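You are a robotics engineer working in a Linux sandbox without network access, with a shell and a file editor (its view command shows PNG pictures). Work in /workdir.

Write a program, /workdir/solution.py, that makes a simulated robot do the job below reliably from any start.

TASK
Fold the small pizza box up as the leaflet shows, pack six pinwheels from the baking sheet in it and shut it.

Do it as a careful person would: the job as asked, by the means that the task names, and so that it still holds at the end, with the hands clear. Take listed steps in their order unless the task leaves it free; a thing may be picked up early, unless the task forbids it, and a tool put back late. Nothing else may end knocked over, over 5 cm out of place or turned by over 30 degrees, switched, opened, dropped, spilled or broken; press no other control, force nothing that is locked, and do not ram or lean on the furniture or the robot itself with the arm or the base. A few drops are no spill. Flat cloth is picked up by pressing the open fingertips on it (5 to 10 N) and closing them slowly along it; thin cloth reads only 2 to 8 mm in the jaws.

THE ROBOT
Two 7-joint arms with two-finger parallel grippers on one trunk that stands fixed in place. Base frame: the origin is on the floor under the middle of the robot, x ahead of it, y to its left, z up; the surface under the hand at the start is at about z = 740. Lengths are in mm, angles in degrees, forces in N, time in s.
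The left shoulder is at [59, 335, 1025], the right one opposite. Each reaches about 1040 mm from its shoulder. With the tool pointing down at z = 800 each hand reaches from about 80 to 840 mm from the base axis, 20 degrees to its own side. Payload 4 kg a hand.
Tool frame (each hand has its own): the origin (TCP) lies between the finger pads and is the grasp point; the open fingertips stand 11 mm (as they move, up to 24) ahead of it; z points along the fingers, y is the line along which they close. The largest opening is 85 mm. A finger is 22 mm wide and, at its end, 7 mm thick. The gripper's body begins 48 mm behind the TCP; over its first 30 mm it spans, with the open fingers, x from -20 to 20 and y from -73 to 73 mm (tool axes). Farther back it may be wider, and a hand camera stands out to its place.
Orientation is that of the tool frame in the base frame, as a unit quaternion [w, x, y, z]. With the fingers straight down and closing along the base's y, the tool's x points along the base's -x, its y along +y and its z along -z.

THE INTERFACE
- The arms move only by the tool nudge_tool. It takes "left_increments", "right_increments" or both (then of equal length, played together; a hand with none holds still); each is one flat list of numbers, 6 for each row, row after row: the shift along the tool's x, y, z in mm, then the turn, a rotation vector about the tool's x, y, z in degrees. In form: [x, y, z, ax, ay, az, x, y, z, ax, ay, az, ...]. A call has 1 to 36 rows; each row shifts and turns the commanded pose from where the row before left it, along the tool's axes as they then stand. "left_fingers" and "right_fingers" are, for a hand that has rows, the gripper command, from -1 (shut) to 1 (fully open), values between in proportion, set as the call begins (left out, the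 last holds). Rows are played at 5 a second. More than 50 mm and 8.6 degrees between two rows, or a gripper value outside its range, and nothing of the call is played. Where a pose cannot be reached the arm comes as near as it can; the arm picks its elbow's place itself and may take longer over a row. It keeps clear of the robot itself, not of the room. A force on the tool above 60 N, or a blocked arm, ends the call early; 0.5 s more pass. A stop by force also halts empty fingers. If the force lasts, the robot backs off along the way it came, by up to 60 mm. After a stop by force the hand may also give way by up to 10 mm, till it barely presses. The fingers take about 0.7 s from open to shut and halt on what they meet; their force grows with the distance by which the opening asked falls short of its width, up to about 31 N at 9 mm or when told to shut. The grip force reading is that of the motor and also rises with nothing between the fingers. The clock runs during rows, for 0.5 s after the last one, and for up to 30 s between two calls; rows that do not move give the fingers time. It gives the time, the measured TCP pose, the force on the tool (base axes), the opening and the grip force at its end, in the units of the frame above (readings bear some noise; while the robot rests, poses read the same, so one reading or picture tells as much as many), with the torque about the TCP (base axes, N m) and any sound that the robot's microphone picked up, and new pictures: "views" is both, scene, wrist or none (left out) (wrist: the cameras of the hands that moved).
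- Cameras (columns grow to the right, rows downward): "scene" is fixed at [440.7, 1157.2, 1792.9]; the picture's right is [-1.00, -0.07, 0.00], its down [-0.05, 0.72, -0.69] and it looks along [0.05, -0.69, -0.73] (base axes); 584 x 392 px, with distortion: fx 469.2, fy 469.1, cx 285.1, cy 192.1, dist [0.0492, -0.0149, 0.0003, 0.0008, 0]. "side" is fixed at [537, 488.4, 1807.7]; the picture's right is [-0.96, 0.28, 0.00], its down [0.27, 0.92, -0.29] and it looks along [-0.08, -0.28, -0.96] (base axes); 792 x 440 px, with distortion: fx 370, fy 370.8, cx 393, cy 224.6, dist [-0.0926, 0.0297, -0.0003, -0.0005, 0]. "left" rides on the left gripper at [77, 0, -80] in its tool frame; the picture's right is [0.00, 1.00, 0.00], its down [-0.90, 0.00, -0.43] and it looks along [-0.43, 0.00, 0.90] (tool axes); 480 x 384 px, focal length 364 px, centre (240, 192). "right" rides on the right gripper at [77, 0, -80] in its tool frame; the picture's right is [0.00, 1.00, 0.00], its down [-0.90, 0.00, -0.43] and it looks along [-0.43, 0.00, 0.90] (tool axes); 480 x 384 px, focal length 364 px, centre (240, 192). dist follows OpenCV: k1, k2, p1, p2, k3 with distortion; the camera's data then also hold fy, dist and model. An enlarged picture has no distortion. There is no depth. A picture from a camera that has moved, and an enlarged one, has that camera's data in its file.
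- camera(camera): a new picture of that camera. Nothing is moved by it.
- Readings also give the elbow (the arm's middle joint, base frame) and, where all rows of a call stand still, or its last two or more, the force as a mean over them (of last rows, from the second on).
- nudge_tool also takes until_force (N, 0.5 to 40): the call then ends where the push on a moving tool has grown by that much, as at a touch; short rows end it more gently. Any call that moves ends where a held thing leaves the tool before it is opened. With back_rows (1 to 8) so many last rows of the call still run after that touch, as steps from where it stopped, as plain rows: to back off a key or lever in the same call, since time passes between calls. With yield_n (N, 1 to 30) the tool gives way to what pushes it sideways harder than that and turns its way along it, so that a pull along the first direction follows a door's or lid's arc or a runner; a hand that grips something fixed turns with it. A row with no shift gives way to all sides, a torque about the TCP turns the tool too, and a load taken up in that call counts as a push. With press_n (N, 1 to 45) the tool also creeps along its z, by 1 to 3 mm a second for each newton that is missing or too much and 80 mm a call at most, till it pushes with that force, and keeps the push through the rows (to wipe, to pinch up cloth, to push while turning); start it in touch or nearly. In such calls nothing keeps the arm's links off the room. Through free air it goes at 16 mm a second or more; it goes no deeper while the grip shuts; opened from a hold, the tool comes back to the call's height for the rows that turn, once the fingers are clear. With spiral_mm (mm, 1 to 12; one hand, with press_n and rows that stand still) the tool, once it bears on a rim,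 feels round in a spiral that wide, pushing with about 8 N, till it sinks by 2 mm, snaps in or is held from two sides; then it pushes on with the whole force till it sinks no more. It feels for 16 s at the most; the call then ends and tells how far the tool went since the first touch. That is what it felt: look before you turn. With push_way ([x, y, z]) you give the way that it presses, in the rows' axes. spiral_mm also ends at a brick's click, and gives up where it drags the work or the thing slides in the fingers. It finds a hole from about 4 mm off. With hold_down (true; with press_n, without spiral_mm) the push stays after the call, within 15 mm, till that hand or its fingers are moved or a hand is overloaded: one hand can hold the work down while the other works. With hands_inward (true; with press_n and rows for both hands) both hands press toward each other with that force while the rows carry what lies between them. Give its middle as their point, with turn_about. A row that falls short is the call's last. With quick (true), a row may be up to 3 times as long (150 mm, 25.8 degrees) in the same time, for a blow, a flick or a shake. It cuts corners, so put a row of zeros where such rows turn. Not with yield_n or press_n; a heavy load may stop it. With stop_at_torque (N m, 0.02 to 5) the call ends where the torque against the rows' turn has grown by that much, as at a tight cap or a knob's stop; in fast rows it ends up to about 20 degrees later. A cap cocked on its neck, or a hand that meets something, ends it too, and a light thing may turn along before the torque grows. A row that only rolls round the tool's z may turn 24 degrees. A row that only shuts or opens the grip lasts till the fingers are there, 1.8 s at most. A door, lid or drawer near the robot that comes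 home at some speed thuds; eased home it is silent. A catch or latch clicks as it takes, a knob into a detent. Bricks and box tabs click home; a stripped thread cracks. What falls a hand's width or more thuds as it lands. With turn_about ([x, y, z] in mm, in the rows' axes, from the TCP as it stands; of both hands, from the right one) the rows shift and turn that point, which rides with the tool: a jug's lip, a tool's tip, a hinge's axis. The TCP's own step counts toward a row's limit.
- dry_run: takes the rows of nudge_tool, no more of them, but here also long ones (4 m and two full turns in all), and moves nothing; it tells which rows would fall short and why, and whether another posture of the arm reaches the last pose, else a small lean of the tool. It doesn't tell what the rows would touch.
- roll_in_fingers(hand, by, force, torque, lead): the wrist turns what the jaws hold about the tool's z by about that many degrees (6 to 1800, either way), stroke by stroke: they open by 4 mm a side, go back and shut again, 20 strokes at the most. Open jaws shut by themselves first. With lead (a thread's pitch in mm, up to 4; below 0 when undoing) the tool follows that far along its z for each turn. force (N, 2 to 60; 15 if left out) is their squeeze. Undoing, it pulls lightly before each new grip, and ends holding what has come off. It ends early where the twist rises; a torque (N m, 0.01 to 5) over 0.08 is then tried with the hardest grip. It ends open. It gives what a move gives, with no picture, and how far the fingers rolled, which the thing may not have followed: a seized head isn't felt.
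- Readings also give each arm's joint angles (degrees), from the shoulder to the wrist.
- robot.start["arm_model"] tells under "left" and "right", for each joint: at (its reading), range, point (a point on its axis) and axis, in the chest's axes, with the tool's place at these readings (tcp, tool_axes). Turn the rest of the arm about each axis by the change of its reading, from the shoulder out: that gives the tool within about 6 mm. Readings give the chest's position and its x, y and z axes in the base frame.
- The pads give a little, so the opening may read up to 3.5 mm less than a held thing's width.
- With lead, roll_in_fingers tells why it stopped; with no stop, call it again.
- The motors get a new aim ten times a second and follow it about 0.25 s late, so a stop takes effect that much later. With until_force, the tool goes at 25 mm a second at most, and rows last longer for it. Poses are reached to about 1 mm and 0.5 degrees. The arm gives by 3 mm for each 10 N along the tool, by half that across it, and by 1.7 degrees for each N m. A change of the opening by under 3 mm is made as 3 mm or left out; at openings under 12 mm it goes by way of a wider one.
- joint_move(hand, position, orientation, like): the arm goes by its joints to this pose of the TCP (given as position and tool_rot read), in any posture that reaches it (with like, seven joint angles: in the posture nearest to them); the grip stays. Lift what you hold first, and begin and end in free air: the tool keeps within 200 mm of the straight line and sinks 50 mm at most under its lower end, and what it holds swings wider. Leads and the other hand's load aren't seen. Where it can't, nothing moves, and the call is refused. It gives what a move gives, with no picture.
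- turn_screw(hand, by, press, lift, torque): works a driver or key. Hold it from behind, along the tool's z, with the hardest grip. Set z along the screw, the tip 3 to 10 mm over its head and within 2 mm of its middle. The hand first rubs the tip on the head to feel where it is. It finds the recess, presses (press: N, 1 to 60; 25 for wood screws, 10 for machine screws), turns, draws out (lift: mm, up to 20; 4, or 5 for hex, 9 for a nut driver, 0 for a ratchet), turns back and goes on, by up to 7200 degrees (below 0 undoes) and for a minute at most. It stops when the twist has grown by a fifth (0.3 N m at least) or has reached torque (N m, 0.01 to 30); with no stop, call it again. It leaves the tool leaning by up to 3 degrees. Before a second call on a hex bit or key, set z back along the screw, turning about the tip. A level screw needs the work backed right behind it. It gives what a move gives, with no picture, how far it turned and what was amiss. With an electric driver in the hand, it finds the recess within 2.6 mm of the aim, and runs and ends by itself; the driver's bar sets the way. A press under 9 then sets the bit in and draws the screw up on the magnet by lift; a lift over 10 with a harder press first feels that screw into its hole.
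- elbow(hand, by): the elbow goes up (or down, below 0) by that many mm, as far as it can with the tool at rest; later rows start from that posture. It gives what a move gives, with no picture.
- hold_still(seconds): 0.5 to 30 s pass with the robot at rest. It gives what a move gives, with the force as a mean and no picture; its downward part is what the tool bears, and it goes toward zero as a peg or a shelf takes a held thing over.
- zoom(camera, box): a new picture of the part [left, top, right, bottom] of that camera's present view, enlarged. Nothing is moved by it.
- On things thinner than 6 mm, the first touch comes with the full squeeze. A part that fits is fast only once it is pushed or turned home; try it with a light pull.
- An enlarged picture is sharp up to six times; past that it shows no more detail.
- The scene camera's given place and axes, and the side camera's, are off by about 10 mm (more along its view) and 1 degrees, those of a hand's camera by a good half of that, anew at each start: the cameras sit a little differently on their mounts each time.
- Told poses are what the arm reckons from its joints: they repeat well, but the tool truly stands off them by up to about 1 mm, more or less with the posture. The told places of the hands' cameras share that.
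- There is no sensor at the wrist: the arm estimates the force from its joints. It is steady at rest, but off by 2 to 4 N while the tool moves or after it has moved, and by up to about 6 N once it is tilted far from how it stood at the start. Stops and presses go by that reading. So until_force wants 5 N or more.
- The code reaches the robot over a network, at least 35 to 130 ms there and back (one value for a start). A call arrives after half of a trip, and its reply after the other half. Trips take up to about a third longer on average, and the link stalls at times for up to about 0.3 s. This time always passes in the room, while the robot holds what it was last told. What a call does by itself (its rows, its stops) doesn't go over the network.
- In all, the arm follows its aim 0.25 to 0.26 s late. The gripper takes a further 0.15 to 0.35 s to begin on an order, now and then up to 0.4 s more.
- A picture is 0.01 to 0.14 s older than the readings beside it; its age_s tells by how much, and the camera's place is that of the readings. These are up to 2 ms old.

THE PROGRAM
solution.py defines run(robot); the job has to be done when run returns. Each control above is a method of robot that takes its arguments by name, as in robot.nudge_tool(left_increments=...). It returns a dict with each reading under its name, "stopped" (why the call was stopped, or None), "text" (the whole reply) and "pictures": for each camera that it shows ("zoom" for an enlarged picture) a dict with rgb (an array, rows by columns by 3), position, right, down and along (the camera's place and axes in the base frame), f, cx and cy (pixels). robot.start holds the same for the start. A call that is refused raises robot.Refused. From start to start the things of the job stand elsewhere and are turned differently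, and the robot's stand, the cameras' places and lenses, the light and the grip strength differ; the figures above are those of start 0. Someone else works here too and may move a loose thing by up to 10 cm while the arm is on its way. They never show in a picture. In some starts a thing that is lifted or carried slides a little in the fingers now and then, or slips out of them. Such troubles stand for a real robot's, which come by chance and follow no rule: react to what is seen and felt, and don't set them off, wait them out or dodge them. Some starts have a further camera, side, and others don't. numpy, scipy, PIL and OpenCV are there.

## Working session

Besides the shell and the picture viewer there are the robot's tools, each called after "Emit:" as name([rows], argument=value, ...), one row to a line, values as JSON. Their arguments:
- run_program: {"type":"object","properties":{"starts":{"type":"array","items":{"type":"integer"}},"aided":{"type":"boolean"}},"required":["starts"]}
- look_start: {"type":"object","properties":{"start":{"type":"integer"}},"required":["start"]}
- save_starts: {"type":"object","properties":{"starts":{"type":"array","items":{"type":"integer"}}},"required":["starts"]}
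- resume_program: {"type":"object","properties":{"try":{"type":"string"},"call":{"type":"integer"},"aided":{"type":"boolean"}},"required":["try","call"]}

Start 0 reads:
time_s: 0.0
left_position: [492.3, 229.1, 996.9]
left_tool_rot: [-0.001, 0.001, 1.0, 0.0]
left_force: [0.0, 0.0, 0.0]
left_torque: [0.0, 0.0, 0.0]
left_finger_gap: 85.2
left_finger_force: 0.1
left_joint angles: [-11.2, 25.1, -35.9, 88.9, 15.2, 71.0, 153.0]
left_elbow: [230.9, 369.8, 1406.8]
right_position: [422.7, -181.6, 1071.2]
right_tool_rot: [0.001, 0.001, 1.0, 0.001]
right_force: [0.0, 0.0, 0.0]
right_torque: [0.0, 0.0, 0.0]
right_finger_gap: 85.2
right_finger_force: 0.0
right_joint angles: [-13.9, 16.7, -48.0, 88.0, 12.5, 80.7, 145.1]
right_elbow: [171.0, -365.1, 1428.9]
chest position: [-0.1, 0.1, 1024.8]
chest axes: [[1.0, -0.0004, 0.0], [0.0004, 1.0, 0.0], [0.0, 0.0, 1.0]]
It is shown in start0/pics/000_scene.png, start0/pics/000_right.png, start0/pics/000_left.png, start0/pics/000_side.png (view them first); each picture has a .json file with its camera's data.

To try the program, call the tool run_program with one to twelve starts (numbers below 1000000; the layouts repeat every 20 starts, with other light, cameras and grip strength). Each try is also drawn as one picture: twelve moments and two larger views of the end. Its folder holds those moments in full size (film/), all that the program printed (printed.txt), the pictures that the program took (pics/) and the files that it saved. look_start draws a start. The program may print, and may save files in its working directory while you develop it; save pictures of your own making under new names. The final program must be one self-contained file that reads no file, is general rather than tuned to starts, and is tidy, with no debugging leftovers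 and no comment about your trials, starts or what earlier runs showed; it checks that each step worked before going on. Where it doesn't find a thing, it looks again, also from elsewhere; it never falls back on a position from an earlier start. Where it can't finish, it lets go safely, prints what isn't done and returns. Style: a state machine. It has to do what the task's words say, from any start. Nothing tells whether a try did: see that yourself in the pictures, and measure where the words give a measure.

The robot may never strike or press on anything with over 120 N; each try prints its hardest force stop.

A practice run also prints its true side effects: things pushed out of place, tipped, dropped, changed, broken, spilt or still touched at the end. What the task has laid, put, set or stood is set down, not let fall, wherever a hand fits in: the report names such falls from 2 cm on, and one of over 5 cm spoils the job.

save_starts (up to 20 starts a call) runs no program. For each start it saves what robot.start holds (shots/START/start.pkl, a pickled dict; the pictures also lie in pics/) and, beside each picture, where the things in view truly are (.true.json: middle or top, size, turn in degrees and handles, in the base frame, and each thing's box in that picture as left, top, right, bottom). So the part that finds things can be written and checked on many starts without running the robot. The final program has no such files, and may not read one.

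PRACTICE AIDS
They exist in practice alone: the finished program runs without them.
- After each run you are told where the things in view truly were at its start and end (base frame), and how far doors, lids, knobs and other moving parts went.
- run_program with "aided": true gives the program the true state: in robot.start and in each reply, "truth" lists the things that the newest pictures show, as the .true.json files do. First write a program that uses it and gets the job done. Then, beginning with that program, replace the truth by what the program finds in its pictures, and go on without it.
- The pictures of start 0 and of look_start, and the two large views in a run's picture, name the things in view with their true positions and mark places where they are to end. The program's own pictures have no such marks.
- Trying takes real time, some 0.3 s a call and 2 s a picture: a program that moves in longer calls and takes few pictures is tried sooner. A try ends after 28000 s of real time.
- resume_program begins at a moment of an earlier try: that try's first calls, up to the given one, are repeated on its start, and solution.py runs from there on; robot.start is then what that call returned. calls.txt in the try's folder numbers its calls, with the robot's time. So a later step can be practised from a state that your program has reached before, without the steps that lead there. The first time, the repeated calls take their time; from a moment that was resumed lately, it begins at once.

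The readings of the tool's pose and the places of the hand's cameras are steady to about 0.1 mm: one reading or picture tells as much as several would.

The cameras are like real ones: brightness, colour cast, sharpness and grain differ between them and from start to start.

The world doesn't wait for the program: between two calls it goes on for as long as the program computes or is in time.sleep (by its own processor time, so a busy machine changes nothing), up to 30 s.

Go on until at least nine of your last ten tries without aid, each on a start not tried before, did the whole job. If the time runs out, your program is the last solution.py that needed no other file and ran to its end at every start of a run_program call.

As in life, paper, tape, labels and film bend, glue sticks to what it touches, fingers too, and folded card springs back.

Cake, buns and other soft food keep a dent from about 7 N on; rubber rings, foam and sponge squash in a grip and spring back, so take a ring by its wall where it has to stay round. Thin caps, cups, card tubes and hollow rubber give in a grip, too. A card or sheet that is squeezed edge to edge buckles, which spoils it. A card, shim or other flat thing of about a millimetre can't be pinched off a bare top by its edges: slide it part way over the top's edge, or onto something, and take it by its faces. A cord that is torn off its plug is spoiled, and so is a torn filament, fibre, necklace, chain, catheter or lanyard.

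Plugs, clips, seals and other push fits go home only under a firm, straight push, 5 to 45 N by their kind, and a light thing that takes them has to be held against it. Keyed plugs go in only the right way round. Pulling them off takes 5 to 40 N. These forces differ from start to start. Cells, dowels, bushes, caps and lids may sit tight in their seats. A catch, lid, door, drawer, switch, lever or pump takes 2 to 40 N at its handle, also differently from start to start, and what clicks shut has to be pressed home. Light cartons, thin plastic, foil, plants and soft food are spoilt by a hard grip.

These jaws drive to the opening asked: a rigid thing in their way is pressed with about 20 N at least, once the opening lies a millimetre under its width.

```bash
cd /workdir; ls -laR . | head -50; for f in start0/pics/*.json; do echo $f; cat $f; echo; done; nproc; free -g; python3 -V
```

```text
.:
total 16
drwxr-xr-x  4 agent agent 4096 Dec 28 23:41 .
drwxr-xr-x 22 root  root  4096 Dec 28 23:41 ..
drwxr-xr-x  2 agent agent 4096 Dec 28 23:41 pics
drwxr-xr-x  3 agent agent 4096 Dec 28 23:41 start0

./pics:
total 8
drwxr-xr-x 2 agent agent 4096 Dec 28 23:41 .
drwxr-xr-x 4 agent agent 4096 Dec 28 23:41 ..

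./start0:
total 12
drwxr-xr-x 3 agent agent 4096 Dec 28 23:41 .
drwxr-xr-x 4 agent agent 4096 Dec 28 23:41 ..
drwxr-xr-x 2 agent agent 4096 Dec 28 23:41 pics

./start0/pics:
total 1444
drwxr-xr-x 2 agent agent   4096 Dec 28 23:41 .
drwxr-xr-x 3 agent agent   4096 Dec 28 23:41 ..
-rw-r--r-- 1 agent agent    194 Jan  1  1970 000_left.json
-rw-r--r-- 1 agent agent 234026 Jan  1  1970 000_left.png
-rw-r--r-- 1 agent agent    193 Jan  1  1970 000_right.json
-rw-r--r-- 1 agent agent 248764 Jan  1  1970 000_right.png
-rw-r--r-- 1 agent agent    276 Jan  1  1970 000_scene.json
-rw-r--r-- 1 agent agent 360265 Jan  1  1970 000_scene.png
-rw-r--r-- 1 agent agent    275 Jan  1  1970 000_side.json
-rw-r--r-- 1 agent agent 603887 Jan  1  1970 000_side.png
start0/pics/000_left.json
{"position": [414.6, 228.4, 1076.3], "right": [0.0017, 1.0, 0.0005], "down": [0.9039, -0.0017, 0.4277], "along": [0.4277, -0.0003, -0.9039], "f": 364.1, "cx": 240.0, "cy": 192.0, "age_s": 0.029}
start0/pics/000_right.json
{"position": [345.1, -182.1, 1151.3], "right": [0.0016, 1.0, 0.0022], "down": [0.9026, -0.0024, 0.4304], "along": [0.4304, 0.0012, -0.9026], "f": 364.1, "cx": 240.0, "cy": 192.0, "age_s": 0.03}
start0/pics/000_scene.json
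{"position": [440.7, 1157.2, 1792.9], "right": [-0.9974, -0.0719, 0.0], "down": [-0.0523, 0.7245, -0.6873], "along": [0.0494, -0.6855, -0.7264], "f": 469.2, "cx": 285.1, "cy": 192.1, "fy": 469.1, "dist": [0.0492, -0.0149, 0.0003, 0.0008, 0], "model": "radial", "age_s": 0.074}
start0/pics/000_side.json
{"position": [537.0, 488.4, 1807.7], "right": [-0.9605, 0.2783, 0.0], "down": [0.2666, 0.9201, -0.287], "along": [-0.0799, -0.2757, -0.9579], "f": 370.0, "cx": 393.0, "cy": 224.6, "fy": 370.8, "dist": [-0.0926, 0.0297, -0.0003, -0.0005, 0], "model": "radial", "age_s": 0.111}
2
               total        used        free      shared  buff/cache   available
Mem:               3           0           3           0           0           3
Swap:              0           0           0
Python 3.13.15
```

View /workdir/start0/pics/000_scene.png

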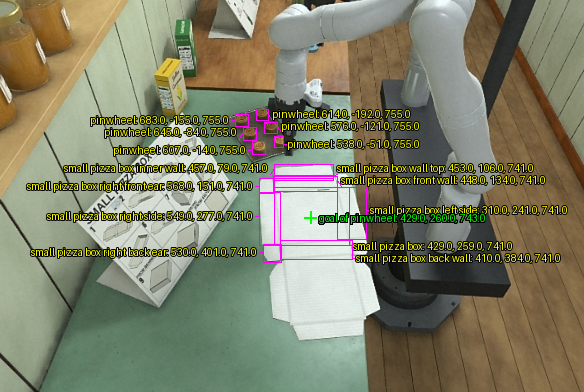

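View /workdir/start0/pics/000_side.png

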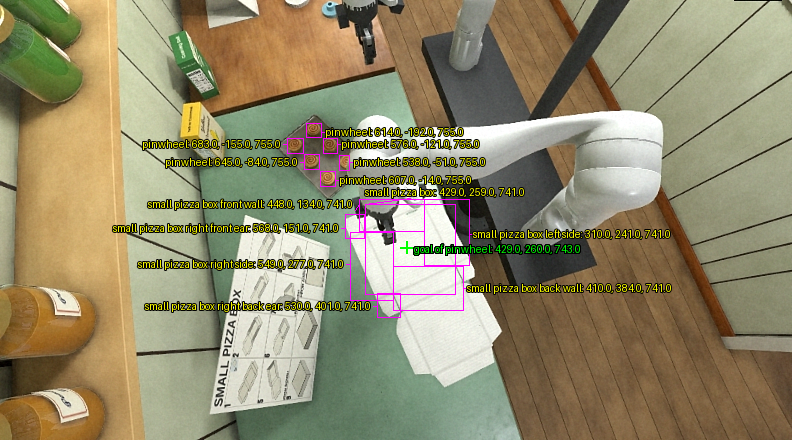

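View /workdir/start0/pics/000_left.png

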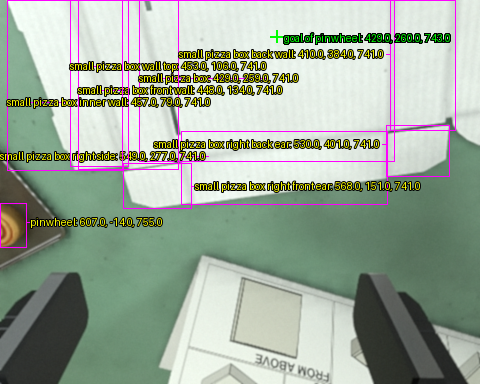

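View /workdir/start0/pics/000_right.png

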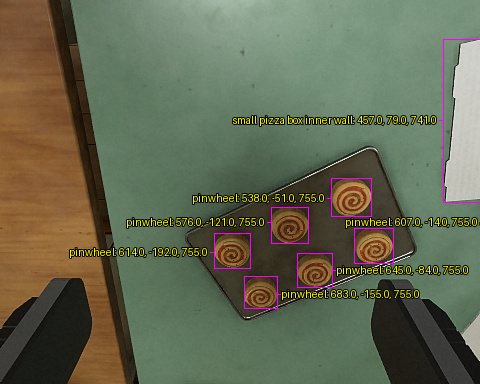

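Emit:
save_starts(starts=[0,1,2,3,4,5,6,7,8,9,10,11,12,13,14,15,16,17,18,19])

```text
shots/0: start.pkl, pics/000_scene.true.json, pics/000_right.true.json, pics/000_left.true.json, pics/000_side.true.json
shots/1: start.pkl, pics/000_scene.true.json, pics/000_right.true.json, pics/000_left.true.json, pics/000_side.true.json
shots/2: start.pkl, pics/000_scene.true.json, pics/000_right.true.json, pics/000_left.true.json, pics/000_side.true.json
shots/3: start.pkl, pics/000_scene.true.json, pics/000_right.true.json, pics/000_left.true.json, pics/000_side.true.json
shots/4: start.pkl, pics/000_scene.true.json, pics/000_right.true.json, pics/000_left.true.json, pics/000_side.true.json
shots/5: start.pkl, pics/000_scene.true.json, pics/000_right.true.json, pics/000_left.true.json, pics/000_side.true.json
shots/6: start.pkl, pics/000_scene.true.json, pics/000_right.true.json, pics/000_left.true.json, pics/000_side.true.json
shots/7: start.pkl, pics/000_scene.true.json, pics/000_right.true.json, pics/000_left.true.json, pics/000_side.true.json
shots/8: start.pkl, pics/000_scene.true.json, pics/000_right.true.json, pics/000_left.true.json, pics/000_side.true.json
shots/9: start.pkl, pics/000_scene.true.json, pics/000_right.true.json, pics/000_left.true.json, pics/000_side.true.json
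shots/10: start.pkl, pics/000_scene.true.json, pics/000_right.true.json, pics/000_left.true.json, pics/000_side.true.json
shots/11: start.pkl, pics/000_scene.true.json, pics/000_right.true.json, pics/000_left.true.json, pics/000_side.true.json
shots/12: start.pkl, pics/000_scene.true.json, pics/000_right.true.json, pics/000_left.true.json, pics/000_side.true.json
shots/13: start.pkl, pics/000_scene.true.json, pics/000_right.true.json, pics/000_left.true.json, pics/000_side.true.json
shots/14: start.pkl, pics/000_scene.true.json, pics/000_right.true.json, pics/000_left.true.json, pics/000_side.true.json
shots/15: start.pkl, pics/000_scene.true.json, pics/000_right.true.json, pics/000_left.true.json, pics/000_side.true.json
shots/16: start.pkl, pics/000_scene.true.json, pics/000_right.true.json, pics/000_left.true.json, pics/000_side.true.json
shots/17: start.pkl, pics/000_scene.true.json, pics/000_right.true.json, pics/000_left.true.json, pics/000_side.true.json
shots/18: start.pkl, pics/000_scene.true.json, pics/000_right.true.json, pics/000_left.true.json, pics/000_side.true.json
shots/19: start.pkl, pics/000_scene.true.json, pics/000_right.true.json, pics/000_left.true.json, pics/000_side.true.json
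```

```bash
cd /workdir; ls -R shots | head -40
```

```text
shots:
0
1
10
11
12
13
14
15
16
17
18
19
2
3
4
5
6
7
8
9

shots/0:
pics
start.pkl

shots/0/pics:
000_left.json
000_left.png
000_left.true.json
000_right.json
000_right.png
000_right.true.json
000_scene.json
000_scene.png
000_scene.true.json
000_side.json
000_side.png
000_side.true.json
```

```bash
cd /workdir; cat shots/0/pics/000_scene.true.json; echo; python3 -c "
import pickle
d=pickle.load(open('shots/0/start.pkl','rb'))
for k,v in d.items():
    if k=='pictures':
        for c,p in v.items(): print(c,{a:(b.shape if hasattr(b,'shape') else b) for a,b in p.items()})
    else: print(k,v)
"
python3 -c "
from PIL import Image
ims=[Image.open(f'shots/{i}/pics/000_scene.png') for i in range(20)]
print([i.size for i in ims])
for k in range(2):
    W=Image.new('RGB',(584*3,392*4))
    for j,im in enumerate(ims[k*10:k*10+10]): W.paste(im,((j%3)*584,(j//3)*392))
    W.save(f'/tmp/scenes{k}.png')
"
```

```text
{"time_s": 0.0, "things": [{"name": "small pizza box", "centre": [429.0, 259.0, 741.0], "size": [193.0, 203.0, 3.0], "yaw": 9.0, "tilt": 0, "foot_top_z": [740.0, 743.0], "box": [274, 187, 349, 245]}, {"name": "pinwheel", "centre": [538.0, -51.0, 755.0], "size": [45.0, 44.0, 23.0], "yaw": 8.0, "tilt": 0, "foot_top_z": [744.0, 767.0], "box": [274, 136, 283, 147]}, {"name": "small pizza box inside", "top": [429.0, 260.0, 743.0], "size": [166.0, 166.0], "yaw": 9.0}, {"name": "pinwheel", "centre": [683.0, -155.0, 755.0], "size": [45.0, 44.0, 23.0], "yaw": 129.0, "tilt": 0, "foot_top_z": [744.0, 767.0], "box": [235, 114, 248, 126]}, {"name": "pinwheel", "centre": [614.0, -192.0, 755.0], "size": [45.0, 44.0, 23.0], "yaw": 73.0, "tilt": 0, "foot_top_z": [744.0, 767.0], "box": [256, 109, 268, 120]}, {"name": "pinwheel",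 "centre": [645.0, -84.0, 755.0], "size": [45.0, 44.0, 23.0], "yaw": 19.0, "tilt": 0, "foot_top_z": [744.0, 767.0], "box": [243, 127, 256, 140]}, {"name": "pinwheel", "centre": [607.0, -14.0, 755.0], "size": [45.0, 44.0, 23.0], "yaw": 126.0, "tilt": 0, "foot_top_z": [744.0, 767.0], "box": [252, 141, 265, 154]}, {"name": "pinwheel", "centre": [576.0, -121.0, 755.0], "size": [45.0, 44.0, 23.0], "yaw": -148.0, "tilt": 0, "foot_top_z": [744.0, 767.0], "box": [264, 122, 277, 133]}, {"name": "small pizza box right side", "centre": [549.0, 277.0, 741.0], "moves": "turns", "axis": [0.15, -0.99, 0.0], "pivot": [525.0, 273.0, 741.0], "now": 0.0, "shut_open": [90.0, 0.0], "box": [259, 192, 280, 245]}, {"name": "small pizza box front wall", "centre": [448.0, 134.0, 741.0], "moves": "turns", "axis": [-0.99, -0.15, 0.0], "pivot": [445.0, 158.0, 741.0], "now": -0.0, "shut_open": [90.0, 0.0], "box": [273, 176, 337, 191]}, {"name": "small pizza box right front ear", "centre": [568.0, 151.0, 741.0], "handles": [[567.0, 128.0, 741.0]], "moves": "turns", "axis": [-0.99, -0.15, 0.0], "pivot": [565.0, 180.0, 741.0], "now": -0.0, "shut_open": [90.0, 0.0], "box": [259, 178, 274, 193]}, {"name": "small pizza box wall top", "centre": [453.0, 106.0, 741.0], "moves": "turns", "axis": [-0.99, -0.15, 0.0], "pivot": [452.0, 110.0, 741.0], "now": -0.0, "shut_open": [90.0, 0.0], "box": [274, 175, 333, 180]}, {"name": "small pizza box inner wall", "centre": [457.0, 79.0, 741.0], "handles": [[459.0, 63.0, 741.0]], "moves": "turns", "axis": [-0.99, -0.15, 0.0], "pivot": [453.0, 103.0, 741.0], "now": 0.0, "shut_open": [90.0, 0.0], "box": [274, 164, 333, 178]}, {"name": "small pizza box back wall", "centre": [410.0, 384.0, 741.0], "moves": "turns", "axis": [0.99, 0.15, 0.0], "pivot": [414.0, 359.0, 741.0], "now":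 -0.0, "shut_open": [90.0, 0.0], "box": [280, 240, 352, 259]}, {"name": "small pizza box right back ear", "centre": [530.0, 401.0, 741.0], "handles": [[523.0, 421.0, 741.0]], "moves": "turns", "axis": [0.99, 0.15, 0.0], "pivot": [535.0, 374.0, 741.0], "now": 0.0, "shut_open": [90.0, 0.0], "box": [263, 244, 281, 262]}, {"name": "small pizza box left side", "centre": [310.0, 241.0, 741.0], "moves": "turns", "axis": [-0.15, 0.99, 0.0], "pivot": [334.0, 244.0, 741.0], "now": 0.0, "shut_open": [90.0, 0.0], "box": [337, 187, 366, 239]}]}
stopped None
text time_s: 0.0
left_position: [492.3, 229.1, 996.9]
left_tool_rot: [-0.001, 0.001, 1.0, 0.0]
left_force: [0.0, 0.0, 0.0]
left_torque: [0.0, 0.0, 0.0]
left_finger_gap: 85.2
left_finger_force: 0.1
left_joint angles: [-11.2, 25.1, -35.9, 88.9, 15.2, 71.0, 153.0]
left_elbow: [230.9, 369.8, 1406.8]
right_position: [422.7, -181.6, 1071.2]
right_tool_rot: [0.001, 0.001, 1.0, 0.001]
right_force: [0.0, 0.0, 0.0]
right_torque: [0.0, 0.0, 0.0]
right_finger_gap: 85.2
right_finger_force: 0.0
right_joint angles: [-13.9, 16.7, -48.0, 88.0, 12.5, 80.7, 145.1]
right_elbow: [171.0, -365.1, 1428.9]
chest position: [-0.1, 0.1, 1024.8]
chest axes: [[1.0, -0.0004, 0.0], [0.0004, 1.0, 0.0], [0.0, 0.0, 1.0]]
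time_s 0.0
left_position [492.3, 229.1, 996.9]
left_tool_rot [-0.001, 0.001, 1.0, 0.0]
left_force [0.0, 0.0, 0.0]
left_torque [0.0, 0.0, 0.0]
left_finger_gap 85.2
left_finger_force 0.1
left_joint angles [-11.2, 25.1, -35.9, 88.9, 15.2, 71.0, 153.0]
left_elbow [230.9, 369.8, 1406.8]
right_position [422.7, -181.6, 1071.2]
right_tool_rot [0.001, 0.001, 1.0, 0.001]
right_force [0.0, 0.0, 0.0]
right_torque [0.0, 0.0, 0.0]
right_finger_gap 85.2
right_finger_force 0.0
right_joint angles [-13.9, 16.7, -48.0, 88.0, 12.5, 80.7, 145.1]
right_elbow [171.0, -365.1, 1428.9]
chest position [-0.1, 0.1, 1024.8]
chest axes [[1.0, -0.0004, 0.0], [0.0004, 1.0, 0.0], [0.0, 0.0, 1.0]]
scene {'position': (3,), 'right': (3,), 'down': (3,), 'along': (3,), 'f': 469.2, 'cx': 285.1, 'cy': 192.1, 'fy': 469.1, 'dist': (5,), 'model': 'radial', 'age_s': 0.074, 'rgb': (392, 584, 3)}
right {'position': (3,), 'right': (3,), 'down': (3,), 'along': (3,), 'f': 364.1, 'cx': 240.0, 'cy': 192.0, 'age_s': 0.03, 'rgb': (384, 480, 3)}
left {'position': (3,), 'right': (3,), 'down': (3,), 'along': (3,), 'f': 364.1, 'cx': 240.0, 'cy': 192.0, 'age_s': 0.029, 'rgb': (384, 480, 3)}
side {'position': (3,), 'right': (3,), 'down': (3,), 'along': (3,), 'f': 370.0, 'cx': 393.0, 'cy': 224.6, 'fy': 370.8, 'dist': (5,), 'model': 'radial', 'age_s': 0.111, 'rgb': (440, 792, 3)}
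arm_model {'left': {'at': [-11.23, 25.1, -35.88, 88.9, 15.23, 71.05, 152.97], 'range': [[-175.0, 175.0], [-126.0, 126.0], [-175.0, 175.0], [2.0, 145.0], [-175.0, 175.0], [-117.0, 117.0], [-175.0, 175.0]], 'point': [[60.0, 330.0, -128.4], [59.0, 335.3, 0.0], [145.2, 358.9, 190.5], [230.5, 370.5, 382.6], [403.6, 275.1, 316.2], [492.6, 229.4, 281.7], [492.3, 229.3, 114.2]], 'axis': [[0.0, 0.0, -1.0], [-0.1947, 0.9809, 0.0], [0.416, 0.0826, 0.9056], [0.3629, 0.898, -0.2486], [0.8416, -0.4304, -0.3262], [0.4552, 0.8904, -0.0003], [-0.0015, 0.0004, -1.0]], 'slides': [False, False, False, False, False, False, False], 'tcp': [492.1, 229.3, -27.8], 'tool_axes': [[-1.0, 0.0008, 0.0015], [0.0008, 1.0, 0.0004], [-0.0015, 0.0004, -1.0]]}, 'right': {'at': [-13.87, 16.72, -48.0, 87.98, 12.47, 80.74, 145.07], 'range': [[-175.0, 175.0], [-126.0, 126.0], [-175.0, 175.0], [2.0, 145.0], [-175.0, 175.0], [-117.0, 117.0], [-175.0, 175.0]], 'point': [[60.0, -330.0, -128.4], [58.7, -335.2, 0.0], [116.0, -355.9, 201.5], [171.3, -365.2, 404.3], [336.7, -242.2, 372.6], [422.4, -182.2, 355.8], [422.6, -181.7, 188.4]], 'axis': [[0.0, 0.0, 1.0], [0.2398, 0.9708, 0.0], [-0.2793, 0.069, -0.9577], [-0.5305, 0.8203, 0.2138], [-0.8097, -0.565, 0.1586], [-0.5722, 0.8201, 0.0006], [-0.0016, -0.0019, 1.0]], 'slides': [False, False, False, False, False, False, False], 'tcp': [422.8, -181.5, 46.3], 'tool_axes': [[-1.0, 0.0005, -0.0016], [0.0005, 1.0, 0.0019], [0.0016, 0.0019, -1.0]]}}
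[(584, 392), (584, 392), (584, 392), (584, 392), (584, 392), (584, 392), (584, 392), (584, 392), (584, 392), (584, 392), (584, 392), (584, 392), (584, 392), (584, 392), (584, 392), (584, 392), (584, 392), (584, 392), (584, 392), (584, 392)]
```

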